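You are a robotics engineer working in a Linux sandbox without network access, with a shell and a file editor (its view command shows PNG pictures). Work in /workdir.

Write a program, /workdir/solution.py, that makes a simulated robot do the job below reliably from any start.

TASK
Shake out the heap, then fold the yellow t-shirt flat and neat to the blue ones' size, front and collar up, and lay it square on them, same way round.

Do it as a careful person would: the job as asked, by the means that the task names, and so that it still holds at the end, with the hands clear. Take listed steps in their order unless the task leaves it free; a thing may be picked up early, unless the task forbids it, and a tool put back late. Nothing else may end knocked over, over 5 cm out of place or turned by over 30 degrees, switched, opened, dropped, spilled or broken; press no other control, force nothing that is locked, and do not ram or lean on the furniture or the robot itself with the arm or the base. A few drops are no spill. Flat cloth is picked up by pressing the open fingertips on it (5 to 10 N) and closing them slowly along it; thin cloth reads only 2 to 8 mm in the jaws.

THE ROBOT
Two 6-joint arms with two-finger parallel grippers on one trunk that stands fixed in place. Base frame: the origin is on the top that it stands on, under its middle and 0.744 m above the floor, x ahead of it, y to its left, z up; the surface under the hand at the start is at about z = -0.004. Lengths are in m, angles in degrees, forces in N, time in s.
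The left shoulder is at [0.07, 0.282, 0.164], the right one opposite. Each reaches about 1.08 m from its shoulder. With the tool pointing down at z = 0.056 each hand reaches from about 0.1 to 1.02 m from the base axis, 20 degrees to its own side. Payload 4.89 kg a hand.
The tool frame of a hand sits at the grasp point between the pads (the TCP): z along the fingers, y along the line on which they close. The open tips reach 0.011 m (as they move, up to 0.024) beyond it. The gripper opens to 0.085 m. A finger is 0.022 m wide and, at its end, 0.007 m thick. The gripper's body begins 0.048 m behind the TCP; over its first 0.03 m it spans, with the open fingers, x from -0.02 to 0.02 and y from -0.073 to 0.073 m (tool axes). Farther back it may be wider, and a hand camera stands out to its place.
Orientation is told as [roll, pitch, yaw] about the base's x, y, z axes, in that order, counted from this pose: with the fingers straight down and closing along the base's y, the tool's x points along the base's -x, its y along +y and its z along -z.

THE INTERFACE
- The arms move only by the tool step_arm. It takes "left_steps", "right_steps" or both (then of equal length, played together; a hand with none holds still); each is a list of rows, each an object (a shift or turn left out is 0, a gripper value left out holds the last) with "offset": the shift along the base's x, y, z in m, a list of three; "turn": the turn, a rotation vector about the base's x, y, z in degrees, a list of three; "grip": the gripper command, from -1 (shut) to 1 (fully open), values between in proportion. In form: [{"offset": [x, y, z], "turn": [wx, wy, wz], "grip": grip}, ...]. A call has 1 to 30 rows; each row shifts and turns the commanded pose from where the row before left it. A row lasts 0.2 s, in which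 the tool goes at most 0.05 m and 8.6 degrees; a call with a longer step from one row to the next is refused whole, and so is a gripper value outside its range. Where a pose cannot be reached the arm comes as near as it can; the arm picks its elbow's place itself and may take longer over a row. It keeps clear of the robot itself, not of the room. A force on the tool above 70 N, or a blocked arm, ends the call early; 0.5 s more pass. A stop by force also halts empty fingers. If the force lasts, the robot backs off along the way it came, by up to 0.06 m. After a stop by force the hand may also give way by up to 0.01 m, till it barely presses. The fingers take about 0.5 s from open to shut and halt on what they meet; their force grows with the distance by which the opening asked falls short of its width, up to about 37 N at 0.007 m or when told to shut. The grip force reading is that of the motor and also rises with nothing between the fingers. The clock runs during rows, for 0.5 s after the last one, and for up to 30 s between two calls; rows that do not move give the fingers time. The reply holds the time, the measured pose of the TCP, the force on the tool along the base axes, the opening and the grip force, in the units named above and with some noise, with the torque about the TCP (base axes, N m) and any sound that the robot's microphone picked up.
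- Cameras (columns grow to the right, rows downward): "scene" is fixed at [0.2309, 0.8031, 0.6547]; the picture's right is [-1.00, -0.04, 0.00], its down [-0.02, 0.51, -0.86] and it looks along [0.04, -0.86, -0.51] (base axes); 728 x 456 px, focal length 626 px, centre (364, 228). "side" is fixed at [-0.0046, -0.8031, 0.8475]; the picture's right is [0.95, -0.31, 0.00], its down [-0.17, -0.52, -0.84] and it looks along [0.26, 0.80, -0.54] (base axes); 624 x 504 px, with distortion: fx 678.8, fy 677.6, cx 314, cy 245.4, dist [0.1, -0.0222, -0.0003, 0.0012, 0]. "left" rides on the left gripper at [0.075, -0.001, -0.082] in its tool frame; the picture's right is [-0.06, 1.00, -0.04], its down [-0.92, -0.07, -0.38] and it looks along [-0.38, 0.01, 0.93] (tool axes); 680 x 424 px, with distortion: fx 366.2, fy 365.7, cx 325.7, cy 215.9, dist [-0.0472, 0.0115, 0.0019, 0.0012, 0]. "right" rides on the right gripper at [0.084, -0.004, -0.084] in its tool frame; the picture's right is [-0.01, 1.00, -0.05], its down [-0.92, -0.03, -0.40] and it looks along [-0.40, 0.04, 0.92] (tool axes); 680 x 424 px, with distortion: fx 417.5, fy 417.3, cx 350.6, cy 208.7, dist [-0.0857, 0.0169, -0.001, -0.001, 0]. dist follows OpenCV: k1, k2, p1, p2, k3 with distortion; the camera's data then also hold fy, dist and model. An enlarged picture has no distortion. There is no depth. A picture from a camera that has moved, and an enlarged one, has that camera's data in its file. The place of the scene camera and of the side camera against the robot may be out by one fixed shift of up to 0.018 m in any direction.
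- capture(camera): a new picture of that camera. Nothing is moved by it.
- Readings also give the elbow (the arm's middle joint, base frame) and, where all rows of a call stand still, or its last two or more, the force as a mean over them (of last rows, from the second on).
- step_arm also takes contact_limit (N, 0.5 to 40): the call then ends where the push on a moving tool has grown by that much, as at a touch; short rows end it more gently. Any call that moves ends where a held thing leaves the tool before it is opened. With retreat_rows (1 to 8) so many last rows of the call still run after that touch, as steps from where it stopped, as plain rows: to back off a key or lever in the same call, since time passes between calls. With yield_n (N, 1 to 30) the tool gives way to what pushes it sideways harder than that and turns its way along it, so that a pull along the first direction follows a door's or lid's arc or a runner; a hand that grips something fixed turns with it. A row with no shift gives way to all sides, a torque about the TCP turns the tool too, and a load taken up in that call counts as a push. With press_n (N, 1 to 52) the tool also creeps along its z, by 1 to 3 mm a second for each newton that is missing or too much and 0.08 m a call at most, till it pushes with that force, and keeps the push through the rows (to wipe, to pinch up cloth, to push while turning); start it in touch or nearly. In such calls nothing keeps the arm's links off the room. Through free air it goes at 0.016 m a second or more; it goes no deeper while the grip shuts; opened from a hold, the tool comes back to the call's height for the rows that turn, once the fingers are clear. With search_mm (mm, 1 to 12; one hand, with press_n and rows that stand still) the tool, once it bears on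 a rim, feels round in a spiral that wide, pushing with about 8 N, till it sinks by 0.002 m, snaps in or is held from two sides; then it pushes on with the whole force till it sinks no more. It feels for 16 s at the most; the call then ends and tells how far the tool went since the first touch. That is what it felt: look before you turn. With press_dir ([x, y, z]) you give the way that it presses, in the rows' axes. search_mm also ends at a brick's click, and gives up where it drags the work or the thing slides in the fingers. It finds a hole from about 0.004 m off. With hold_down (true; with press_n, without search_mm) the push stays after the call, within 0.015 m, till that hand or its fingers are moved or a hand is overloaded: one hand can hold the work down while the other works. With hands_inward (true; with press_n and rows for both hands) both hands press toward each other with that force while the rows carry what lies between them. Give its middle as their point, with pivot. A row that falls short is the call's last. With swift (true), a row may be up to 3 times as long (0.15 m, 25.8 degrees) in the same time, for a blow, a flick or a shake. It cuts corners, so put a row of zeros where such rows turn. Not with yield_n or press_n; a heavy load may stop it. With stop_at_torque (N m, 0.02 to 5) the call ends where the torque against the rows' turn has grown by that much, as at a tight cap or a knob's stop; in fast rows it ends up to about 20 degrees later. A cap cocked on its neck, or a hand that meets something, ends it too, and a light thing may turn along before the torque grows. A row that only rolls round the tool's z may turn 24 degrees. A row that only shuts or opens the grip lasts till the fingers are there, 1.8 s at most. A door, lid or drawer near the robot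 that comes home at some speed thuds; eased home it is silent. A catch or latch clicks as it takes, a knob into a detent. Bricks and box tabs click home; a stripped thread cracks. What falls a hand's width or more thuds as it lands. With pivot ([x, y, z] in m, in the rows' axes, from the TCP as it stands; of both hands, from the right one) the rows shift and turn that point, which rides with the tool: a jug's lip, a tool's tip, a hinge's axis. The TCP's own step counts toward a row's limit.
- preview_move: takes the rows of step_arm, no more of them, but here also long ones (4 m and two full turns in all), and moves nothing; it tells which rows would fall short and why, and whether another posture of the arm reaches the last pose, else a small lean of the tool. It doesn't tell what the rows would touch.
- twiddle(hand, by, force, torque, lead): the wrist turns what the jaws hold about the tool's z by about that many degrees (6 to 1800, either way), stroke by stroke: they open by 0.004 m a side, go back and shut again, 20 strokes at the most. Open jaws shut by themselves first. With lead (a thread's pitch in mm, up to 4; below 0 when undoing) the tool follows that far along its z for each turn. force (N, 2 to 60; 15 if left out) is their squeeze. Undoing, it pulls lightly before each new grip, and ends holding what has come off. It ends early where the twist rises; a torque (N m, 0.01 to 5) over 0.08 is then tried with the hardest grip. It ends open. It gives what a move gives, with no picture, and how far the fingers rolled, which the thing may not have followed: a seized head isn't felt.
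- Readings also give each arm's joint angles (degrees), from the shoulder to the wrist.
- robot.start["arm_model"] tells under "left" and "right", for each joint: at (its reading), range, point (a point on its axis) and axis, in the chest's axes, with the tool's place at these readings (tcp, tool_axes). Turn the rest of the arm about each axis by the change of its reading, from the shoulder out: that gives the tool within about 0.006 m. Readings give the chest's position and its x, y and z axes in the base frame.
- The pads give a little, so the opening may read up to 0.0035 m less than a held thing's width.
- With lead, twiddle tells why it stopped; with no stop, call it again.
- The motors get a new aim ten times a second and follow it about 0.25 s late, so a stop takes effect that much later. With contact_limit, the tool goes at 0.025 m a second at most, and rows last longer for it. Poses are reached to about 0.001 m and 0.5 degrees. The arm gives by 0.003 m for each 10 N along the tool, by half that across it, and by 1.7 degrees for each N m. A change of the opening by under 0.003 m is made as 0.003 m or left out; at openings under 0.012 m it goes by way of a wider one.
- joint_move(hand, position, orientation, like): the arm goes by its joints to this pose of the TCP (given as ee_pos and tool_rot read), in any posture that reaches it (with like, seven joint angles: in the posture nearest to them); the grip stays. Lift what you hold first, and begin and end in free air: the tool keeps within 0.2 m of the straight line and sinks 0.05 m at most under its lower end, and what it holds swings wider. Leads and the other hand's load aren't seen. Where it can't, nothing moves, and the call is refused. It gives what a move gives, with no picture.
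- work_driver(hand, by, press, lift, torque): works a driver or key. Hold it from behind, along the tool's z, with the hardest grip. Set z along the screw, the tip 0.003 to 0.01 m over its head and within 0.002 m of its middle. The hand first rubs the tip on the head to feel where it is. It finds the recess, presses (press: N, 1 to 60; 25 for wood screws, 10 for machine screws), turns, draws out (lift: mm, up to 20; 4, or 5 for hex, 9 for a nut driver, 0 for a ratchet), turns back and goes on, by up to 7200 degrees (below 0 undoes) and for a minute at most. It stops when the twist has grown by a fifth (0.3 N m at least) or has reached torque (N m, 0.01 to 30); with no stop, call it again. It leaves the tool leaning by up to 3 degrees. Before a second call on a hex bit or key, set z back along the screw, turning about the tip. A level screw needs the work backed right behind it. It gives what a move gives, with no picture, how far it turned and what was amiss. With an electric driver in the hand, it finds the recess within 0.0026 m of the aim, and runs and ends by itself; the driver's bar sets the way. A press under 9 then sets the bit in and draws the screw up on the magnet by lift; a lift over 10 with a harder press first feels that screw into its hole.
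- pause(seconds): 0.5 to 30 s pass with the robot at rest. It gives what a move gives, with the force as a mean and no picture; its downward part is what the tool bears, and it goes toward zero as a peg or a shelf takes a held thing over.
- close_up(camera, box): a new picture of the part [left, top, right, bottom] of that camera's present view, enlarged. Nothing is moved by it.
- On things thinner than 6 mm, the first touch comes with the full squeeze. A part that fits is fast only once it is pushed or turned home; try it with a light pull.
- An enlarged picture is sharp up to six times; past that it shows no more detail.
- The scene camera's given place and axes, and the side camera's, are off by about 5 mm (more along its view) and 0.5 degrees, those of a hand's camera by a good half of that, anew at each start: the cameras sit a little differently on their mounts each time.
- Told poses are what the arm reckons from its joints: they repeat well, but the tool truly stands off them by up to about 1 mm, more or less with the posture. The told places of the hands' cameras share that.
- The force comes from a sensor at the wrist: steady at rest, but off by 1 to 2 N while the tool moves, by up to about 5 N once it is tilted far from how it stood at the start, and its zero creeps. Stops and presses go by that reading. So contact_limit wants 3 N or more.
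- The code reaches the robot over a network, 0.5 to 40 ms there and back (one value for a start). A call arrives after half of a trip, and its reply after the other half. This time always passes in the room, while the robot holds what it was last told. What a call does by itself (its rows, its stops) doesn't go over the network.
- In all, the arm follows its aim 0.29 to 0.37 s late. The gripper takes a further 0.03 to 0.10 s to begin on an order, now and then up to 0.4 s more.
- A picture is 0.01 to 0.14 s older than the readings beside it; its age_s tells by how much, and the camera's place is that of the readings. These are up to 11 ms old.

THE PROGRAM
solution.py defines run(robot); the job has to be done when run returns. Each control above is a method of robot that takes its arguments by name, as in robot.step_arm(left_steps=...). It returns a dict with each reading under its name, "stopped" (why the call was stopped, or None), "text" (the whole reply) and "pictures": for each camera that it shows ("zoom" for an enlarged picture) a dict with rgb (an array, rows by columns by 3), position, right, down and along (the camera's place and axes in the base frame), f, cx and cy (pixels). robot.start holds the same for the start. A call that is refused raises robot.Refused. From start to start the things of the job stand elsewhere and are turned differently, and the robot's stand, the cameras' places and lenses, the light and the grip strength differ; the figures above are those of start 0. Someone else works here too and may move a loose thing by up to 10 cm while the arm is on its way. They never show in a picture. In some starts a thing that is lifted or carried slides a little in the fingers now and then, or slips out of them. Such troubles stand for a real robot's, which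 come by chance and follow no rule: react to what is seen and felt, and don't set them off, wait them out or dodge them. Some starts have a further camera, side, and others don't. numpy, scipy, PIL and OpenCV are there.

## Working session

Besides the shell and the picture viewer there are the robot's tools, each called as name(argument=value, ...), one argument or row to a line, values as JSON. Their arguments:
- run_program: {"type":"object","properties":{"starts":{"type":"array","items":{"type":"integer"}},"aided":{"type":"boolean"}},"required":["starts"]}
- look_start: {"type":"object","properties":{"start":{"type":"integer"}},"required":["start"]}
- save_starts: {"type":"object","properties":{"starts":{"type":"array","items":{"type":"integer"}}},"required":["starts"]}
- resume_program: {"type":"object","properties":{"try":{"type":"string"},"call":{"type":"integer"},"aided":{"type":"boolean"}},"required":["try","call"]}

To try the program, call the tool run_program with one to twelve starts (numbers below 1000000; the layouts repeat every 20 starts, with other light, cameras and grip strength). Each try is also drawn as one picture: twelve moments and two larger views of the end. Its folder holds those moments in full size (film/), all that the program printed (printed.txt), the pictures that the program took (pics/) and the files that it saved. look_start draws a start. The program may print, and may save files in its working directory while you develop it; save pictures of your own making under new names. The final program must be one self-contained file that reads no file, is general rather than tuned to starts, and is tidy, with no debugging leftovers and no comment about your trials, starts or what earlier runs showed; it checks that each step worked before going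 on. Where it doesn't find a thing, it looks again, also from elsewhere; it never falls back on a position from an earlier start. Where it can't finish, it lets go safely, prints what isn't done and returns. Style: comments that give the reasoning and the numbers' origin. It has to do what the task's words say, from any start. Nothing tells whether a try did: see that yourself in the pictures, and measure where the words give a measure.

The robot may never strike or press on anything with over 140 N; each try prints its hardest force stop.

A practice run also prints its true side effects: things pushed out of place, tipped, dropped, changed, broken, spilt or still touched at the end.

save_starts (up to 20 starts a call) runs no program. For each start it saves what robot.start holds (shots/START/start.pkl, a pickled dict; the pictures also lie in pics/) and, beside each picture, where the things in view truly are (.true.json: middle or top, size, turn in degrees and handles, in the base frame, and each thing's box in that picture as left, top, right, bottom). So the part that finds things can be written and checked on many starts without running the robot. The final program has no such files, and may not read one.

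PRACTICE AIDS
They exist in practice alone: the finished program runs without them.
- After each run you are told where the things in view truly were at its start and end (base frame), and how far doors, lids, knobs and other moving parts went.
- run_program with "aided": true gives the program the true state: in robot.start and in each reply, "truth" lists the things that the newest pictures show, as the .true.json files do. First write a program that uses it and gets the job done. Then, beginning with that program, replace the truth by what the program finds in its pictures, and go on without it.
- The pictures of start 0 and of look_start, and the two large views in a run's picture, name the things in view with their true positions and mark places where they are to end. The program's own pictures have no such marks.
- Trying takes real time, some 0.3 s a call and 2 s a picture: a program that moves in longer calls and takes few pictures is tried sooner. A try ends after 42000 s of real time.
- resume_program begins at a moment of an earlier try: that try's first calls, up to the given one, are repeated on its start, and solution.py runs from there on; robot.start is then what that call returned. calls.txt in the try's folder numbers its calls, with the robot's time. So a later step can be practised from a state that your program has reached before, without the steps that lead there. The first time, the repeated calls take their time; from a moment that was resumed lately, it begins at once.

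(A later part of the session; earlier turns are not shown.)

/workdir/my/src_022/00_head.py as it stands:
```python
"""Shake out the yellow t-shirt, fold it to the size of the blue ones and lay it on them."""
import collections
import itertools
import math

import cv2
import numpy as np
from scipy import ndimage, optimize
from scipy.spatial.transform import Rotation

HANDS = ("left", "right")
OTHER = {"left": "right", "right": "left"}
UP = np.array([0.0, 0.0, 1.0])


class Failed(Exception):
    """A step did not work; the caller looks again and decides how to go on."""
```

```bash
cd /workdir && cat src/00_head.py src/10_geom.py src/20_arm.py src/30_camera.py
```

```text
"""Shake out the yellow t-shirt, fold it to the size of the blue ones and lay it on them."""
import collections
import contextlib
import functools
import itertools
import math

import cv2
import numpy as np
from scipy import ndimage, optimize
from scipy.spatial.transform import Rotation

HANDS = ("left", "right")
OTHER = {"left": "right", "right": "left"}
UP = np.array([0.0, 0.0, 1.0])


class Failed(Exception):
    """A step did not work; the caller looks again and decides how to go on."""


class Missed(Exception):
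    """A pinch caught nothing, and has left the shirt as it was."""


# ---------------------------------------------------------------------------- geometry
# A pose is [x, y, z, yaw, lean_x, lean_y]: the tool points down, is turned by yaw about the
# vertical, and then its wrist leans toward the level vector (lean_x, lean_y), in degrees.
# Poses blend linearly, and the yaw is never wrapped, so the wrist stays inside its range.

def unit(v):
    v = np.asarray(v, float)
    return v / np.maximum(np.linalg.norm(v, axis=-1, keepdims=True), 1e-9)


def perp(v):
    """The level vector v, turned a quarter to the left."""
    return np.stack([-v[..., 1], v[..., 0]], -1)


def heading(v):
    return math.degrees(math.atan2(v[1], v[0]))


def direction(degrees):
    a = np.radians(degrees)
    return np.stack([np.cos(a), np.sin(a)], -1)


def wrap(degrees, period=360.0):
    return (degrees + period / 2) % period - period / 2


def placed(points, origin, along):
    """Base-frame places of points that are given along a direction and to the left of it."""
    return origin + np.asarray(points, float) @ [along, perp(along)]


def pose(xy, z, yaw=0.0, lean=(0.0, 0.0)):
    return np.array([xy[0], xy[1], z, yaw, lean[0], lean[1]], float)


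def tool_axes(poses):
    """The tool's x, y and z axes as the columns of a matrix, for each pose."""
    poses = np.asarray(poses, float)
    lean = np.radians(np.linalg.norm(poses[..., 4:], axis=-1, keepdims=True))
    wrist = np.concatenate([np.sin(lean) * unit(poses[..., 4:]), np.cos(lean)], -1)
    axes = np.zeros((*poses.shape[:-1], 3, 3))
    axes[..., :2, 0], axes[..., :2, 1], axes[..., 2, 2] = -direction(poses[..., 3]), direction(poses[..., 3] + 90), 1
    # Leaning is the same as mirroring in the level plane, and then in the one that leans half as far.
    normal = unit(wrist + UP)[..., None]
    return axes - 2 * normal * (np.swapaxes(normal, -1, -2) @ axes)


# ---------------------------------------------------------------------------- the robot's body
# Link lengths are those of robot.start["arm_model"]; the two arms mirror each other.
SIDE = {"left": 1.0, "right": -1.0}
BASE = {"left": np.array([0.06, 0.42, 0.164]), "right": np.array([0.06, -0.42, 0.164])}
UPPER_ARM, FOREARM, WRIST, HAND_LENGTH = 0.425, 0.392, 0.1, 0.242
INSET_UPPER, INSET_FORE, INSET_WRIST = 0.138, 0.007, 0.134  # links' offsets toward the middle
FULL_OPEN = 0.085

# Each arm is a chain of balls: base, shoulder, upper arm, elbow, forearm, wrist, hand, the
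# fingers' links, the camera and the cable box. The radii are the housings' half widths.
BALL_RADII = np.array([0.075, 0.066] + [0.066] * 2 + [0.055] * 5 + [0.062] * 3 + [0.044] * 5
                      + [0.046] * 6 + [0.043] * 3 + [0.026] * 2 + [0.026, 0.024])
# Its own parts the robot keeps farther apart than that, as preview_move tells: most at the big joints.
KEEP_OUT = BALL_RADII + ([0.03] + [0.04] * 4 + [0.03, 0.022, 0.028] + [0.04] * 4 + [0.016] * 7 + [0.008] * 11)
ROOT, MOVING, FRONT = slice(0, 7), slice(4, None), slice(17, None)
# The camera mast between the arms: foot, bracket, and a pole that leans back by 13 degrees.
MAST = np.array([[0, 0, 0.03], [0.05, 0, 0.1], [-0.01, 0, 0.1], [-0.07, 0, 0.1]]
                + [[-0.23 * (z - 0.1), 0, z] for z in np.arange(0.16, 0.9, 0.06)])
MAST_RADII = np.array([0.055] + [0.036] * 3 + [0.028] * (len(MAST) - 4))


def tip_reach(opening):
    """How far the fingertips stand beyond the TCP: 11 mm open and 24 mm shut, along the arc
    of the fingers' 57 mm links."""
    return math.sqrt(0.0571 ** 2 - (opening / 2 - 0.0054) ** 2) - 0.0324


def arm_balls(hand, poses):
    """Inverse kinematics, elbow up. Gives the balls' centres for each pose, and the slack to the
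    arm's reach and joint ranges in m (2 mm count for a degree); below 0 it can't be reached."""
    poses = np.atleast_2d(poses)
    tcp, (tool_x, tool_y, tool_z) = poses[:, :3], np.moveaxis(tool_axes(poses), -1, 0)
    base, side = BASE[hand] + 0 * tcp, SIDE[hand]
    wrist3 = tcp - HAND_LENGTH * tool_z
    away = (wrist3 - base).T
    radius = np.maximum(np.hypot(away[0], away[1]), INSET_WRIST)
    swing = np.arctan2(away[1], away[0]) + side * np.arcsin(INSET_WRIST / radius)
    ahead = np.stack([np.cos(swing), np.sin(swing), 0 * swing], 1)
    inward = side * ahead[:, [1, 0, 2]] * [1, -1, 0]
    wrist_axis = side * unit(np.cross(inward, tool_z))
    wrist2 = wrist3 - WRIST * wrist_axis
    out, up = np.vecdot(wrist2 - base, ahead), wrist2[:, 2] - base[:, 2]
    span = np.hypot(out, up)
    cosine = (UPPER_ARM ** 2 + span ** 2 - FOREARM ** 2) / (2 * UPPER_ARM * span)
    lift = (np.arctan2(out, up) - np.arccos(np.clip(cosine, -1, 1)))[:, None]
    elbow = base + UPPER_ARM * (np.sin(lift) * ahead + np.cos(lift) * UP)
    wrist1 = wrist2 - INSET_WRIST * inward
    roll = np.degrees(np.arctan2(-np.vecdot(tool_y, wrist_axis), -np.vecdot(tool_x, wrist_axis)))
    plain_roll = poses[:, 3] - np.degrees(swing)
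    roll = plain_roll + wrap(roll - plain_roll)
    slack = np.min([0.805 - span, span - 0.15, radius - 0.16, (172 - np.abs(roll)) * 0.002,
                    (0.9 - np.abs(np.vecdot(tool_z, inward))) * 0.2], axis=0)
    # Each row of balls: where it starts, its direction, and how far along that they lie.
    rows = [(base, UP + 0 * tcp, [-0.11, 0]), (base, inward, [0.08, 0.145]),
            (base + INSET_UPPER * inward, elbow - base, np.arange(1, 6) / 6), (elbow, inward, [0.145, 0.08, 0.02]),
            (elbow + INSET_FORE * inward, wrist1 - elbow, np.arange(1, 6) / 6), (wrist1, inward, [-0.01, 0.06]),
            (wrist2, wrist_axis, [-0.015, 0.04]), (wrist3, tool_z, [-0.015, 0.035, 0.08, 0.12, 0.16]),
            (tcp - 0.05 * tool_z, tool_y, [-0.04, 0.04]),
            (tcp - 0.098 * tool_z, tool_x, [0.086]), (tcp - 0.11 * tool_z, tool_x, [-0.045])]
    balls = np.concatenate([start + np.reshape(steps, (-1, 1, 1)) * along for start, along, steps in rows])
    return balls.swapaxes(0, 1), slack


def ball_gap(a, a_radii, b, b_radii):
    """The smallest gap between two sets of balls, for each pose. For a distance d and summed radii
    r it takes (d * d - r * r) / 2r, which is one matrix product, and is true for small gaps."""
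    one, other = np.ones((*a.shape[:-1], 6), np.float32), np.ones((*b.shape[:-1], 6), np.float32)
    one[..., :3], one[..., 3], one[..., 4] = a, a_radii, np.vecdot(a, a) - a_radii ** 2
    other[..., :3], other[..., 3], other[..., 5] = -2 * b, -2 * b_radii, np.vecdot(b, b) - b_radii ** 2
    gaps = one @ np.ascontiguousarray(np.swapaxes(other, -1, -2))
    gaps *= np.float32(0.5 / (a_radii[:, None] + b_radii))
    return gaps.min((-1, -2))


def arms_gap(one, other):
    return ball_gap(one, KEEP_OUT, other, KEEP_OUT)


# ---------------------------------------------------------------------------- pictures
# Pictures are redrawn as maps of a level plane: rows run along x and columns along y.
CELL = 0.002
MAP_ORIGIN = np.array([-0.3, -0.95])
MAP_XY = np.stack(np.meshgrid(np.arange(650), np.arange(950), indexing="ij"), -1) * CELL + MAP_ORIGIN
MAP_XY = MAP_XY.astype(np.float32)


def to_cells(xy):
    """Base-frame points as (column, row) of a map, the order that OpenCV draws in."""
    return ((np.asarray(xy) - MAP_ORIGIN) / CELL)[..., ::-1]


def from_cells(cells):
    return np.asarray(cells, float)[..., ::-1] * CELL + MAP_ORIGIN


def sample(image, xy):
    cells = to_cells(xy)
    return ndimage.map_coordinates(image, [np.atleast_1d(cells[..., 1]), np.atleast_1d(cells[..., 0])],
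                                   order=1, mode="nearest", output=float)


def blur(image, cells):
    return cv2.GaussianBlur(np.asarray(image, np.float32), (0, 0), cells)


def local_mean(values, mask, cells):
    """Round each cell, the mean of the values that lie in the mask."""
    return (blur(values * mask, cells) + 1e-4 * values[mask].mean()) / (blur(mask, cells) + 1e-4)


def disc(cells):
    return cv2.getStructuringElement(cv2.MORPH_ELLIPSE, (2 * cells + 1,) * 2)


def grow(mask, cells):
    """The mask widened by so many cells, or narrowed if they are below 0."""
    return (cv2.dilate if cells > 0 else cv2.erode)(mask.astype(np.uint8), disc(abs(cells))) > 0


def polygon_mask(xy):
    mask = np.zeros(MAP_XY.shape[:2], np.uint8)
    return cv2.fillPoly(mask, [np.round(to_cells(xy)).astype(np.int32)], 1) > 0


def filled(mask):
    contours, _ = cv2.findContours(mask.astype(np.uint8), cv2.RETR_EXTERNAL, cv2.CHAIN_APPROX_SIMPLE)
    return cv2.drawContours(np.zeros(mask.shape, np.uint8), contours, -1, 1, cv2.FILLED) > 0


def largest_part(mask):
    count, labels, stats, _ = cv2.connectedComponentsWithStats(mask.astype(np.uint8))
    return labels == 1 + np.argmax(stats[1:, cv2.CC_STAT_AREA]) if count > 1 else mask


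def area_of(mask):
    return mask.sum() * CELL ** 2


def outline(mask):
    contours, _ = cv2.findContours(mask.astype(np.uint8), cv2.RETR_EXTERNAL, cv2.CHAIN_APPROX_NONE)
    return from_cells(max(contours, key=cv2.contourArea)[:, 0])


def depth_inside(mask):
    """The distance to the mask's rim in m: above 0 inside it and below 0 outside."""
    inner, outer = (cv2.distanceTransform(m.astype(np.uint8), cv2.DIST_L2, 5) for m in (mask, ~mask))
    return (inner - outer) * CELL


def project(picture, points):
    """Pixels of base-frame points, by OpenCV's lens model; far off the picture if out of sight."""
    d = np.asarray(points, np.float32) - np.float32(picture["position"])
    depth = np.maximum(d @ np.float32(picture["along"]), 1e-4)
    x, y = d @ np.float32(picture["right"]) / depth, d @ np.float32(picture["down"]) / depth
    k1, k2, p1, p2, k3 = (float(k) for k in picture.get("dist", [0] * 5))
    r2 = np.minimum(x * x + y * y, 2.0)
    scale = 1 + r2 * (k1 + r2 * (k2 + r2 * k3)) + 2 * np.clip(p1 * y + p2 * x, -0.1, 0.1)
    return np.stack([picture["cx"] + picture["f"] * (x * scale + p2 * r2),
                     picture["cy"] + picture.get("fy", picture["f"]) * (y * scale + p1 * r2)], -1)


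def covered(picture, bodies):
    """The pixels that convex bodies cover, each given by its corners."""
    hidden = np.zeros(picture["rgb"].shape[:2], np.uint8)
    for pixels in np.clip(project(picture, bodies), -3000, 3000).astype(np.int32):
        cv2.fillConvexPoly(hidden, cv2.convexHull(pixels), 1)
    return hidden > 0


def hidden_by_fingers(picture, tool):
    parts = []
    for side in (-1, 1):
        # Tool-frame corners of a pad and of the link behind it, with 1 to 2 mm to spare.
        pad = [[x, side * y, z] for x in (-0.0125, 0.0125) for y, z in
               ((0.041, 0.0125), (0.051, 0.0125), (0.06, -0.008), (0.062, -0.03), (0.041, -0.03))]
        link = [[x, side * y, z] for x in (-0.018, 0.018) for y, z in
                ((0.041, -0.024), (0.06, -0.022), (0.075, -0.035), (0.075, -0.06), (0.04, -0.06))]
        parts += [pad, link]
    return covered(picture, tool[:3] + np.array(parts) @ tool_axes(tool).T)


def hidden_by_robot(picture, hand, poses):
    """The pixels of a hand camera's picture that the open fingers, the arms or the mast cover."""
    own, other = (arm_balls(h, poses[h])[0][0] for h in (hand, OTHER[hand]))
    centres, radii = np.vstack([MAST, other, own[:12]]), np.concatenate([MAST_RADII, BALL_RADII, BALL_RADII[:12]])
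    ahead = (centres - picture["position"]) @ picture["along"] > 1.5 * radii
    spokes = 1.25 * unit([d for d in itertools.product((-1, 0, 1), repeat=3) if any(d)])
    balls = centres[ahead, None] + radii[ahead, None, None] * spokes
    return covered(picture, balls) | hidden_by_fingers(picture, poses[hand])


class View:
    """A hand camera's picture, redrawn on the level plane at a given height."""

    def __init__(self, picture, hand, poses, height):
        self.picture, self.hand, self.poses = picture, hand, poses
        self.eye = np.array(picture["position"], float)
        points = np.dstack([MAP_XY, np.full(MAP_XY.shape[:2], height, np.float32)])
        pixels = project(picture, points).astype(np.float32)
        free = (~hidden_by_robot(picture, hand, poses)).astype(np.uint8)
        self.seen = grow(cv2.remap(free, pixels, None, cv2.INTER_NEAREST) > 0, -2)
        self.rgb = cv2.remap(picture["rgb"], pixels, None, cv2.INTER_LINEAR, borderMode=cv2.BORDER_REPLICATE)
        self.clipped = blur(self.rgb.max(-1), 1.5) > 248  # overexposed, so without grain or true hue

    def colours(self):
        """Brightness, redness and warmth. They are logarithms, so shade and exposure hardly
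        change the last two; the added 10 keeps the grain in dark pixels small."""
        red, green, blue = np.moveaxis(np.log(self.rgb.astype(np.float32) + 10), -1, 0)
        return np.dstack([(red + green) / 2, red - green, (red + green) / 2 - blue])
```

```bash
cd /workdir && cat src/80_job.py
```

```text
# ---------------------------------------------------------------------------- the job

class Folder(Observer):
    """Each step looks at the shirt, moves it once, and leaves it lying on the table."""

    def __init__(self, robot):
        super().__init__(robot)
        self.ranked, self.ranked_for = {}, None
        self.tried = []  # where the hands have gone for the shirt in vain since it was last lifted
        self.tolerance = 0.018  # for the folds on the table

    def places(self, ranking):
        """A ranking of places takes some seconds, so it is kept while the pile stays where it is."""
        if self.ranked_for is None or np.linalg.norm(self.ranked_for - self.pile.middle) > 0.02:
            self.ranked, self.ranked_for = {}, self.pile.middle
        if ranking not in self.ranked:
            self.ranked[ranking] = ranking(self.room, self.stance, self.pile)
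        return self.ranked[ranking]

    def best_laying(self, options, hanging, holders=None):
        """Of the options (cost, holds, end, ahead), the one that costs least with its plan."""
        best, bound = (None, None), np.inf
        for option in sorted(options, key=lambda one: one[0])[:80]:
            if option[0] < bound - 1:
                tracks = laying_tracks(option[1], hanging, *option[2:], self.room.table_z)
                plan = plan_tracks(self.room, tracks[:, -4:] if holders else tracks, self.stance, holders, bound - option[0])
                if plan:
                    best, bound = (plan, option[1:]), option[0] + plan.cost
        return best

    def take_up(self, options, hanging, floor):
        """Pinches the shirt for the best of the options; gives that and its plan, or two Nones.
        Where a pinch has missed, it bites deeper the next time; after that, the place is left alone."""
        def tries(hold):
            return sum(np.linalg.norm(hold.rim - rim) < 0.03 for rim in self.tried)

        options = [(cost, [hold._replace(bite=hold.bite + 0.012 * tries(hold)) for hold in holds], end, ahead)
                   for cost, holds, end, ahead in options if max(map(tries, holds)) < 2]
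        plan, option = self.best_laying(options, hanging)
        if plan:
            self.tried += [hold.rim for hold in option[0]]
            if not self.pinch(plan, floor):
                raise Missed
            self.tried = []
        return plan, option

    def shake_and_lay(self, options, hanging, floor=0.11):
        """Takes the shirt up, shakes it and lays it down. Gives the way it was drawn, or None if
        none of the options can be reached."""
        plan, option = self.take_up(options, hanging, floor)
        if plan is None:
            return None
        holds, end, ahead = option
        self.shirt_area = np.vstack([self.shirt_area, end])
        self.follow(plan.stances[3:-4], CARRY_ROW)
        if len(holds) == 2:
            tracks = laying_tracks(holds, hanging, end, ahead, self.room.table_z, self.pull_taut())
            taut = plan_tracks(self.room, tracks[:, -4:], self.stance, plan.hands)
            if taut and self.room.is_free([self.stance, taut.stances[0]]):
                plan = taut
            self.follow(plan.stances[-5:-4])
        self.shake()
        self.finish(plan, -4, LAY_ROW)
        side = 0.24 if len(holds) == 2 else 0.08
        self.shirt_area = placed([[0.02, side], [0.02, -side], [-hanging, side], [-hanging, -side]], end, ahead)
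        return ahead

    def draw_out(self, mask, drawn, bite):
        """Hangs the shirt up by one tip and lays it in a line. What hung lowest, and so lies last,
        is a hem corner or a cuff; that tip is the one to take the next time."""
        tips, pile = tips_of(mask), depth_inside(polygon_mask(corners_of(self.pile)))
        last = min((rim @ drawn for rim, _, _ in tips), default=0.0)
        options = []
        for rim, out, angle in tips:
            on_pile = sample(pile, rim - bite * out)[0] > 0  # then the fingers stay clear of the blue cloth
            holds = [Hold(rim, out, bite, (PILE_HEIGHT + 0.005) * on_pile)]
            options += [(place.cost + angle / 10 + 100 * (rim @ drawn - last) + 20 * on_pile, holds, place.origin, place.along)
                        for place in self.places(line_places)[:8]]
        return self.shake_and_lay(options, LINE_LENGTH, 0.16)

    def spread_by_ends(self, mask, drawn):
        """Stretches the shirt between the two ends of its line. It then hangs flat but for one fold."""
        tips = sorted(tips_of(mask), key=lambda tip: tip[0] @ drawn)
        if np.linalg.norm(tips[0][0] - tips[-1][0]) < 0.43:
            return None
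        holds = [Hold(rim, unit(out + sign * drawn), BITE) for (rim, out, _), sign in ((tips[0], -1), (tips[-1], 1))]
        options = [(place.cost - 2 * perp(place.along) @ unit(pair[0].rim - pair[1].rim), pair, place.origin, place.along)
                   for pair in (holds, holds[::-1]) for place in self.places(spread_places)]
        return self.shake_and_lay(options, 0.32)

    def lay_flat(self, view, mask, shirt, by_hem):
        """Hangs the shirt up by its hem or its shoulders and lays it on its front, if possible
        where it can be folded."""
        sign = 1 if by_hem else -1
        holds = []
        for side in (sign, -sign):  # the first is on the left, seen from the shirt's middle
            across = side * perp(shirt.down)
            if by_hem:
                point = rim_near(mask, on_shirt(shirt, (HEM - [0.035, 0]) * [1, side]), across)
                point, out = point - 0.02 * across + 0.03 * shirt.down, shirt.down
            else:
                point, out = on_shirt(shirt, SHOULDER * [1, side]), unit(0.4 * across - shirt.down)
            holds.append(Hold(rim_near(mask, point, out), out, BITE))
        if front_is_up(view, mask, shirt):
            holds.reverse()
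        held = HEM[0] * shirt.size - BITE if by_hem else SHOULDER[0] + BITE
        hanging = held + 0.01 if by_hem else HEM[0] * shirt.size - held
        final = self.places(folding_places)
        options = [(place.cost, holds, place.origin + held * place.along, sign * place.along) for place in final]
        drawn = self.shake_and_lay(options, hanging)
        if drawn is None:  # turn it as far as possible toward that place
            options = [(place.cost - 10 * face * place.along @ final[0].along, holds[::face],
                        place.origin + held * place.along, sign * place.along)
                       for place in self.places(flat_places) for face in (1, -1)]
            drawn = self.shake_and_lay(options, hanging)
        return drawn

    def ready_to_fold(self, view, mask, shirt, lays):
        return lies_flat(view, mask, shirt, lays) and all(
            plan_tracks(self.room, tracks, self.stance) for tracks in folding_moves(shirt, self.pile, self.room.table_z, mask))

    def shake_out(self):
        """Works the shirt from any state to lying flat on its front; gives its mask and its shape."""
        drawn = self.free_the_hands()  # the way that the shirt was last laid
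        hung, lays = int(drawn.any()), 0  # how often in a row it was laid by one hand, or flat
        for _ in range(20):
            view, mask = self.find_the_shirt()
            shirt, laid = fit_shirt(mask), None
            # A crumpled shirt covers under half of its 0.145 square metres, and its rim follows the
            # outline for less than 0.7 m, by chance.
            known = area_of(mask) > 0.075 and shirt.matched.sum() > 68
            if known and self.ready_to_fold(view, mask, shirt, lays):
                return mask, shirt
            try:
                for by_hem, corner in ((True, HEM), (False, SHOULDER)):
                    if known and lays < 6 and laid is None and worst_gap(shirt, corner, 0.06) < 0.03:
                        laid = self.lay_flat(view, mask, shirt, by_hem)
                lays = 0 if laid is None else lays + 1
                if laid is None and hung >= 2:
                    laid = self.spread_by_ends(mask, drawn)
                drawn = self.draw_out(mask, drawn, BITE if drawn.any() else 0.04) if laid is None else laid
                hung = hung + 1 if laid is None else 0
            except Missed:
                continue
            if drawn is None:
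                self.tried = []
                raise Failed("no tip of the shirt can be caught")
        raise Failed("the shirt doesn't come to lie flat")

    def free_the_hands(self):
        """If the shirt has slipped from one hand, the other lays it in a line. Else it is set down."""
        holders = [hand for hand in HANDS if self.holds_cloth(hand)]
        now = by_hand(self.stance)[holders[0]] if len(holders) == 1 else None
        if now is not None and now[2] > 0.08:
            hold = Hold(now[:2], direction(now[3] + 90), BITE)
            options = [(place.cost, [hold], place.origin, place.along) for place in self.places(line_places)]
            plan, option = self.best_laying(options, LINE_LENGTH, holders)
            if plan:
                self.travel(plan.stances[0], 0.4)
                self.finish(plan, 1, LAY_ROW)
                self.shirt_area = np.array([option[1], option[1] - LINE_LENGTH * option[2]])
                return option[2]
        self.let_go()
        return np.zeros(2)

    def pinch_layers(self, tracks_for, mask, thickness):
        """Pinches the shirt, looking again after a miss. The last time, less thickness will do."""
        for least in (thickness, thickness, thickness / 3):
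            plan = plan_tracks(self.room, tracks_for(mask), self.stance)
            if plan is None:
                raise Failed("the hands can't reach the shirt where it lies")
            if self.pinch(plan, thickness=least):
                return plan
            mask = self.find_the_shirt(0.007)[1]
        raise Failed("the fingers don't catch the cloth")

    def fold(self, mask, shirt):
        """Both sides go in over the back, then the hem goes up to the collar. Two layers of cloth
        read at least 1.5 mm in the jaws, and four layers 2.1 mm."""
        table_z, length, width = self.room.table_z, HEM[0] * shirt.size, self.pile.width
        self.tolerance += 0.002  # so that the shirt gets onto the pile in the end, even if not at its best
        for side in (1, -1):
            plan = self.pinch_layers(functools.partial(side_fold_tracks, shirt, side, width, table_z), mask, 0.0015)
            self.finish(plan, 3, FOLD_ROW)
            view, mask = self.find_the_shirt(0.007)
        strip = folded_square(mask, -shirt.down, length, width, self.tolerance)
        if abs((strip.middle - shirt.neck) @ perp(strip.up)) > self.tolerance:
            raise Failed("the collar is off the middle of the folded shirt")
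        self.finish(self.pinch_layers(functools.partial(half_fold_tracks, strip, table_z), mask, 0.0021), 3, FOLD_ROW)
        view, mask = self.find_the_shirt(0.012)
        if crease_area(view, mask, 0.25) > self.tolerance / 10:  # a crumpled hem makes 40 square cm
            raise Failed("the folded shirt isn't smooth")
        return mask, folded_square(mask, strip.up, length / 2 + 0.008, width, self.tolerance)

    def stack(self, mask, parcel):
        """Carries the folded shirt onto the pile. Its eight layers read 5 mm or more in the jaws, which
        open wide at the end so that they spread the fold out again."""
        self.find_the_pile()
        plan = self.pinch_layers(functools.partial(stacking_tracks, parcel, self.pile, self.room.table_z), mask, 0.005)
        self.follow(plan.stances[3:7], FOLD_ROW)
        self.finish(plan, 7, (0.03, 8.3), 0.06)
        self.shirt_area = corners_of(self.pile)

    def insist(self, step, attempts, until):
        """Repeats a step that fails, so often at most, and not after that time on the robot's clock."""
        for left in reversed(range(attempts)):
            try:
                return step()
            except Failed as failure:
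                if not left or self.reading["time_s"] > until:
                    raise
                print("Trying again:", failure)

    def fold_and_check(self):
        self.insist(lambda: self.stack(*self.fold(*self.shake_out())), 10, 1400)
        check_on_pile(*self.find_the_shirt(PILE_HEIGHT + 0.015), self.pile)

    def work(self):
        """Once through takes about 200 s. A shirt that lies badly on the pile is only taken off again
        while there is ample time to get it back there."""
        self.insist(self.survey, 3, 300)
        self.insist(self.fold_and_check, 3, 800)


def run(robot):
    folder = Folder(robot)
    try:
        folder.work()
    except Failed as failure:
        print("Not done: the shirt doesn't lie neatly folded on the pile:", failure)
        with contextlib.suppress(Failed):
            folder.let_go()
```

```bash
cd /workdir && cat src/40_table.py src/42_pile.py src/44_shirt.py src/45_room.py src/46_shape.py src/47_checks.py
```

```text
# ---------------------------------------------------------------------------- the table

def find_table_edge(views, headings):
    """The straight line where the warm wood ends against the pale wall or floor, with its outward
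    normal at one of these headings: (normal, distance from the origin, length seen)."""
    points, slopes = [], []
    for view in views:
        slope = -np.dstack(np.gradient(blur(view.colours()[..., 2], 2.0)))
        size = np.linalg.norm(slope, axis=-1)
        steep = (size > 0.015) & grow(view.seen, -4)  # grain and shadows stay under this
        steep &= np.linalg.norm(MAP_XY - view.eye[:2], axis=-1) < 1.5 * view.eye[2]
        points.append(MAP_XY[steep])
        slopes.append(slope[steep] / np.maximum(size[steep], 0.05)[:, None])
    points, slopes = np.concatenate(points), np.concatenate(slopes)
    best = (None, 0.0, 0.0)
    for normal in direction(np.asarray(headings, float)):
        facing = unit(slopes) @ normal > 0.95
        votes, steps = np.histogram(points[facing] @ normal, 650, (-0.1, 1.2), weights=slopes[facing] @ normal)
        votes = ndimage.gaussian_filter1d(votes, 1.5) * CELL
        if votes.max() > best[2]:
            best = (normal, steps[votes.argmax()] + 0.001, votes.max())
    return best




# ---------------------------------------------------------------------------- the pile
# A folded shirt as seen from above: its middle, the direction toward its collar, and its size.
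Parcel = collections.namedtuple("Parcel", "middle up length width")
PILE_HEIGHT = 0.04  # two folded shirts of 2 cm each


def fit_parcel(mask, up=None):
    """The rectangle round a folded shirt, turned as near to up as it can be, or else lengthwise."""
    rim = outline(mask)
    turns = direction(np.arange(0, 90, 0.5))
    spans = [np.percentile(rim @ axes.T, [4, 96], axis=0) for axes in (turns, perp(turns))]
    best = np.argmin(np.diff(spans[0], axis=0) * np.diff(spans[1], axis=0))
    sides = [turns[best], perp(turns[best]), -turns[best], -perp(turns[best])]
    middle = spans[0][:, best].mean() * sides[0] + spans[1][:, best].mean() * sides[1]
    sizes = [np.ptp(span[:, best]) for span in spans] * 2
    i = np.argmax(sizes if up is None else np.dot(sides, up))
    return Parcel(middle, sides[i], sizes[i], sizes[i - 1])


def corners_of(parcel, extra=0.0):
    signs = np.array([[1, 1], [1, -1], [-1, -1], [-1, 1]])
    return placed(signs * [parcel.length / 2 + extra, parcel.width / 2 + extra], parcel.middle, parcel.up)


def find_blue(view, table):
    """The mask of the blue cloth on the table. Seen from the wood's colour, blue lies beyond grey."""
    hue = blur(view.colours()[..., 1:], 0.8) @ np.float32([1.0, 0.5])
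    core = grow((hue < -0.13) & table, -3)
    if not core.any():
        return core
    rim_hue = 0.65 * np.median(hue[core]) + 0.35 * np.median(hue[table])
    return grow(grow((hue < rim_hue) & table & grow(core, 12), -1), 1)


def fit_pile(view, mask):
    """The pile as a Parcel. Its collar is at the end where the seams draw dark lines."""
    pile, light = fit_parcel(mask), view.colours()[..., 0]
    lines = np.maximum(local_mean(light, grow(mask, -4), 3) - blur(light, 0.8), 0) ** 2 * grow(mask, -10)

    def lines_at(up):
        return lines[np.linalg.norm(MAP_XY - pile.middle - pile.length / 2 * up, axis=-1) < 0.065].sum()

    return pile._replace(up=max(pile.up, -pile.up, key=lines_at))


# ---------------------------------------------------------------------------- finding the shirt

def rough_patch(view, table, grain, warm):
    """The wood may have the shirt's own colour, but it is smooth along its grain, and cloth is mottled.
    Gives the roughest patch on the table, which reaches about 1.5 cm beyond the cloth."""
    bend = blur(np.sqrt(view.rgb[..., :2].mean(-1)), 1.7)  # the root evens out the camera's noise
    for _ in range(2):
        bend = np.dstack(np.gradient(bend)) @ np.float32(grain)
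    bend, inner = np.abs(bend - blur(bend, 4)), grow(table, -4)
    bend /= np.percentile(blur(bend, 5)[inner & ~view.clipped], 20)  # now 1 stands for that noise
    rough = (local_mean(np.minimum(bend, 3.5), inner, 3.5) > 1.85) & table
    count, labels = cv2.connectedComponents(grow(grow(filled(grow(grow(rough, 2), -2)), -8), 8).astype(np.uint8))
    # Glare is rough too, but it is pale and lacks the hard edges of folds and hems.
    hard = np.bincount(labels[(labels > 0) & (bend > 8) & warm & inner], minlength=count)
    return (labels == hard.argmax()) & (hard.max() > 100)


def best_region(votes, relief):
    """The region that gathers the most votes for the length of its rim. A cell of rim costs 1, but
    next to nothing where the relief rises steeply inward. Solved by Chambolle and Pock's iteration."""
    def slopes(image):
        return np.stack([np.roll(image, -1, axis) - image for axis in (0, 1)])

    rise = slopes(relief)
    rise *= 0.96 / np.sqrt(1 + (rise ** 2).sum(0))
    share = ahead = np.float32(votes > 0)
    flow = np.zeros_like(rise)
    for _ in range(500):
        flow += 0.25 * slopes(ahead)
        flow /= np.maximum(1, cv2.magnitude(*flow))
        push = flow - rise
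        gain = votes + push[0] - np.roll(push[0], 1, 0) + push[1] - np.roll(push[1], 1, 1)
        share, before = np.clip(share + 0.5 * gain, 0, 1), share
        ahead = 2 * share - before
    return share > 0.5


def cloth_hue(colours, cloth, wood):
    """For each cell, how far its hue lies toward that of the nearby cloth from halfway to that of
    the nearby wood, and how far those two lie apart; both in units of their scatter."""
    cloth = cloth & (np.abs(colours - np.median(colours[cloth], 0))[..., 1:].max(-1) < 0.3)  # not the print
    means = [np.dstack([local_mean(colours[..., i], mask, cells) for i in range(3)])
             for mask, cells in ((cloth, 25), (wood, 10))]
    scatter = np.cov((colours - means[0])[cloth].T) + np.cov((colours - means[1])[wood].T)
    hues = np.vstack([-scatter[0, 1:] / scatter[0, 0], np.eye(2)])  # takes out what goes with the shade
    hues = hues @ np.linalg.cholesky(np.linalg.inv(hues.T @ scatter @ hues + np.diag([0.005, 0.03]) ** 2))
    here, of_cloth, of_wood = (image @ np.float32(hues) for image in (colours, *means))
    apart = np.linalg.norm(of_cloth - of_wood, axis=-1) + 1e-6
    return np.vecdot(here - (of_cloth + of_wood) / 2, of_cloth - of_wood) / apart, apart


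def find_shirt(view, table, grain):
    """The mask of the shirt within the part of the table that is in sight, or None. At its rim the
    hue may change, and the brightness always rises out of a thin shadow."""
    if (grow(table, -4) & ~view.clipped).sum() < 8000:
        return None
    colours = blur(view.colours(), 0.8)
    rough = rough_patch(view, table, grain, colours[..., 2] > 0.55)
    if not rough.any():
        return None
    box = ndimage.find_objects(np.uint8(grow(rough, 16)))[0]
    colours, rough, table, true_hue = colours[box], rough[box], table[box], ~view.clipped[box]
    core, outer = grow(rough, -12), rough
    for _ in range(2):
        core, ring = core & true_hue, grow(outer, 12) & ~outer & table & true_hue
        if core.sum() < 300 or ring.sum() < 300:
            return None
        hue, apart = cloth_hue(colours, core, ring)
        votes = 0.02 * np.clip(hue * apart, -6, 6) * true_hue + 0.05 * grow(rough, -5) - 0.05 * ~rough
        relief = 50 * colours[..., 0] + 1.5 * np.clip(hue, -apart / 2, apart / 2)
        shirt = best_region(np.float32(np.where(table & grow(rough, 14), votes, -1)), np.float32(relief))
        shirt = largest_part(grow(grow(filled(shirt), -2), 2))
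        core, outer = grow(shirt, -6), grow(shirt, 3)
    mask = np.zeros(view.seen.shape, bool)
    mask[box] = shirt
    return mask if area_of(mask) > 0.014 else None  # half of the smallest heap


# ---------------------------------------------------------------------------- the room
# The arms stand on square plates 0.2 m wide, and the camera mast on a round foot between them.
FEET = (np.abs(np.abs(MAP_XY - [0.06, 0]) - [0, 0.42]).max(-1) < 0.104) | (np.linalg.norm(MAP_XY, axis=-1) < 0.055)


class Room:
    """What is known of the surroundings, and how far the arms stay from them."""

    def __init__(self, wall_normal, wall_distance):
        self.wall_normal, self.wall_distance = wall_normal, wall_distance
        self.grain = perp(wall_normal)  # the wood's grain runs along the wall, to the left
        self.left_edge = BASE["left"][:2] @ self.grain + 0.1  # until it is seen: the arm stands on the table
        self.table_z = 0.0
        self.space = None  # how far each cell lies inside the bare table

    def table(self, beyond_right_arm=0.0):
        """The mask of the table's top. At the back and on the right, it is sure to reach as far as
        the robot's feet stand on it."""
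        feet = np.array([BASE["left"][:2], BASE["right"][:2]])
        ahead, left = MAP_XY @ self.wall_normal, MAP_XY @ self.grain
        top = (ahead < self.wall_distance - 0.012) & (ahead > min(*feet @ self.wall_normal, 0) - 0.05)
        return top & (left < self.left_edge - 0.012) & (left > feet[1] @ self.grain - beyond_right_arm)

    def arm_clearance(self, hand, poses):
        """The balls of one arm, and its least gap to the room, the mast, itself or its limits."""
        balls, slack = arm_balls(hand, poses)
        moving, radii = balls[:, MOVING], BALL_RADII[MOVING]
        # A framed board hangs on the wall from about 0.35 m up and stands out by 2 cm.
        wall = self.wall_distance - moving[..., :2] @ self.wall_normal - 0.02 * (moving[..., 2] > 0.3)
        wall = np.minimum(wall, self.left_edge + 0.1 - moving[..., :2] @ self.grain)  # the fridge stands there
        gaps = [slack, (wall - radii).min(1) - 0.005,
                (moving[..., 2] - radii).min(1) - self.table_z,
                ball_gap(moving, radii, MAST, MAST_RADII) - 0.018,
                ball_gap(balls[:, FRONT], KEEP_OUT[FRONT], balls[:, ROOT], KEEP_OUT[ROOT])]
        return balls, np.min(gaps, axis=0)

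    def clearance(self, paths):
        """The least gap at each moment of both hands' paths; a path of one pose holds still."""
        (left, left_gap), (right, right_gap) = (self.arm_clearance(h, paths[h]) for h in HANDS)
        return np.minimum(np.minimum(left_gap, right_gap), arms_gap(left, right))

    def is_free(self, stances, gap=0.0):
        return self.clearance(by_hand(blend(stances, (0.03, 10.0)))).min() >= gap



# ---------------------------------------------------------------------------- the shirt's shape
# One half of the flat shirt's outline, measured down from the back of the neck and out from the
# middle: neck, collar, shoulder, both corners of the cuff, armpit and hem. Its size is fitted.
HALF_OUTLINE = np.array([[0.003, 0.0], [-0.01, 0.05], [0.003, 0.062], [0.028, 0.138], [0.105, 0.25],
                         [0.183, 0.19], [0.163, 0.155], [0.422, 0.155]])
SHOULDER, CUFF, HEM = HALF_OUTLINE[[3, 4, 7]]
PRINT_DEPTH = 0.14  # from the collar's end down to the middle of the print's white and blue
OUTLINE = np.vstack([HALF_OUTLINE * [1, -1], HALF_OUTLINE[:0:-1]])
# down leads from the neck to the hem. gaps tells for each point of RIM how far the cloth's rim
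# lies outside it, and matched whether both rims run together there.
Shirt = collections.namedtuple("Shirt", "neck down size gaps matched")


def rim_points(polygon):
    """A point for each centimetre of a polygon's rim, and the outward normals there."""
    closed = np.vstack([polygon, polygon[:1]])
    way = np.r_[0, np.cumsum(np.linalg.norm(np.diff(closed, axis=0), axis=1))]
    points = np.stack([np.interp(np.arange(0.005, way[-1], 0.01), way, values) for values in closed.T], 1)
    turning = np.sign(cv2.contourArea(np.float32(polygon), oriented=True))
    return points, -turning * perp(unit(np.roll(points, -1, 0) - np.roll(points, 1, 0)))


RIM, RIM_NORMALS = rim_points(OUTLINE)


def on_shirt(shirt, points):
    return placed(np.multiply(points, shirt.size), shirt.neck, shirt.down)


def fit_shirt(mask):
    """The flat outline, placed so that it follows as much of the mask's rim as it can. What is
    folded over doesn't match, and is left out. Rim points that face the same way vote for a place."""
    points, normals = rim_points(outline(mask))
    depth, centre = blur(depth_inside(mask), 1.0), RIM.mean(0)
    guesses = []
    for turn in range(0, 360, 5):
        i, j = np.nonzero(normals @ placed(RIM_NORMALS, 0, direction(turn)).T > 0.95)
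        shifts = points[i] - points.mean(0) - placed(RIM - centre, 0, direction(turn))[j]
        votes = blur(np.histogram2d(*shifts.T, 41, [(-0.205, 0.205)] * 2)[0], 1.0)
        peak = np.array(np.unravel_index(votes.argmax(), votes.shape)) * 0.01 - 0.2
        guesses.append([votes.max(), *(points.mean(0) + peak), turn, 1.0])
    guesses = np.array(guesses)
    guesses = guesses[guesses[:, 0] == ndimage.maximum_filter1d(guesses[:, 0], 5, mode="wrap")]

    def rim_for(x):
        return placed((RIM - centre) * x[3], x[:2], direction(x[2]))

    def refined(guess):
        def misses(x):
            return np.append(np.arctan(sample(depth, rim_for(x)) / 0.008), (x[3] - 1) / 0.025)

        x = optimize.least_squares(misses, guess, x_scale=[0.01, 0.01, 3, 0.03], diff_step=1e-4, max_nfev=25).x
        rim, down = rim_for(x), direction(x[2])
        near = np.linalg.norm(rim[:, None] - points, axis=-1) < 0.015
        matched = (near & (placed(RIM_NORMALS, 0, down) @ normals.T > 0.8)).any(1)
        beyond = (mask & ~polygon_mask(rim)).sum() * CELL ** 2
        shirt = Shirt(placed(-centre * x[3], x[:2], down), down, x[3], sample(depth, rim), matched)
        return 0.01 * matched.sum() - 15 * beyond, shirt

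    return max((refined(guess[1:]) for guess in guesses[np.argsort(-guesses[:, 0])[:6]]), key=lambda fit: fit[0])[1]


def worst_gap(shirt, point, radius):
    """How far the rim strays from the outline round this point, on either side of the shirt."""
    return np.abs(shirt.gaps[np.linalg.norm(np.c_[RIM[:, 0], np.abs(RIM[:, 1])] - point, axis=1) < radius]).max()


def print_of(view, mask):
    """The places of the picture on the shirt's front, where it is white or blue."""
    warmth = blur(view.colours()[..., 2], 1.0)
    return MAP_XY[grow((warmth < 0.3 * np.median(warmth[mask])) & grow(mask, -3), -1)]


def front_is_up(view, mask, shirt):
    return (np.linalg.norm(print_of(view, mask) - on_shirt(shirt, [0.11, 0]), axis=1) < 0.06).sum() > 30


def rim_near(mask, point, out, reach=0.04):
    """Where a line through the point leaves the cloth, within the reach on either side of it."""
    line = point + np.arange(-reach, reach, 0.001)[:, None] * out
    inside = sample(mask.astype(np.float32), line) > 0.5
    if not inside.any():
        raise Failed("the shirt's rim isn't where its shape has it")
    return line[inside][-1]


def tips_of(mask):
    """The corners that stand out from the mask, as (place, outward direction, angle in degrees)."""
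    rim, cells = rim_points(outline(mask))[0], MAP_XY[mask]
    near = np.linalg.norm(rim[:, None] - cells, axis=-1) < 0.04
    angles = 360 * near.sum(1) * CELL ** 2 / (math.pi * 0.04 ** 2)
    chosen = np.flatnonzero((angles == ndimage.minimum_filter1d(angles, 7, mode="wrap")) & (angles < 170))
    outs = [unit(rim[i] - cells[near[i]].mean(0)) for i in chosen]
    return [(rim_near(mask, rim[i], out, 0.015), out, angles[i]) for i, out in zip(chosen, outs)]


# ---------------------------------------------------------------------------- judging the work

def crease_area(view, mask, darkness):
    """The area of the narrow shadows that pleats cast, where they are darker by this share."""
    shadows = cv2.morphologyEx(blur(view.colours()[..., 0], 2.0), cv2.MORPH_BLACKHAT, disc(10))
    return area_of((shadows > darkness) & grow(mask, -8))


def lies_flat(view, mask, shirt, lays):
    """Whether the shirt lies smooth on its front, with its sleeves out. A cuff that is turned under
    ends up inside the folds, so less is asked of the sleeves with each lay that hasn't freed it."""
    body = np.abs(RIM[:, 1]) < HEM[1] + 0.001
    across = (outline(mask) - shirt.neck) @ perp(shirt.down)
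    seamless = polygon_mask(on_shirt(shirt, [[0.03, -0.11], [0.03, 0.11], [0.39, 0.11], [0.39, -0.11]]))
    return (not front_is_up(view, mask, shirt)
            and shirt.matched[body].mean() >= 0.8 and np.abs(shirt.gaps[body]).max() <= 0.022
            and min(across.max(), -across.min()) >= 0.2 - 0.012 * lays
            and crease_area(view, mask & seamless, 0.2) < 0.0006 + 0.0004 * lays)  # a pleat makes 20 square cm


def folded_square(mask, up, length, width, tolerance):
    """The Parcel of a shirt that is folded square to this size. Raises Failed if it isn't."""
    parcel = fit_parcel(mask, up)
    if max(abs(parcel.length - length), abs(parcel.width - width)) > tolerance:
        raise Failed(f"the folded shirt measures {parcel.length:.3f} by {parcel.width:.3f} m, "
                     f"not {length:.3f} by {width:.3f} m")
    if (mask & ~polygon_mask(corners_of(parcel, 0.6 * tolerance))).any():
        raise Failed("something sticks out of the folded shirt")
    if area_of(mask) < 0.9 * parcel.length * parcel.width:  # the sloping shoulders leave 5 % empty
        raise Failed("the folded shirt isn't square")
    return parcel


def check_on_pile(view, mask, pile):
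    """Raises Failed unless the shirt lies as the task asks. It allows 2.5 cm, and the cameras may be
    out by 3 mm."""
    tolerance, axes = 0.022, np.transpose([pile.up, perp(pile.up)])
    top = folded_square(mask, pile.up, pile.length, pile.width, tolerance)
    if np.abs((corners_of(top) - corners_of(pile)) @ axes).max() > tolerance:
        raise Failed("the shirt's edges are off those of the pile")
    # The print lies straight below the collar, so it tells whether that is on top, and in the middle.
    picture = (print_of(view, mask) - top.middle - top.length / 2 * top.up) @ axes
    if len(picture) < 30 or np.abs(np.median(picture, 0) - [-PRINT_DEPTH, 0]).max() > 0.025:
        raise Failed("the collar isn't on top, in the middle of its end")
```

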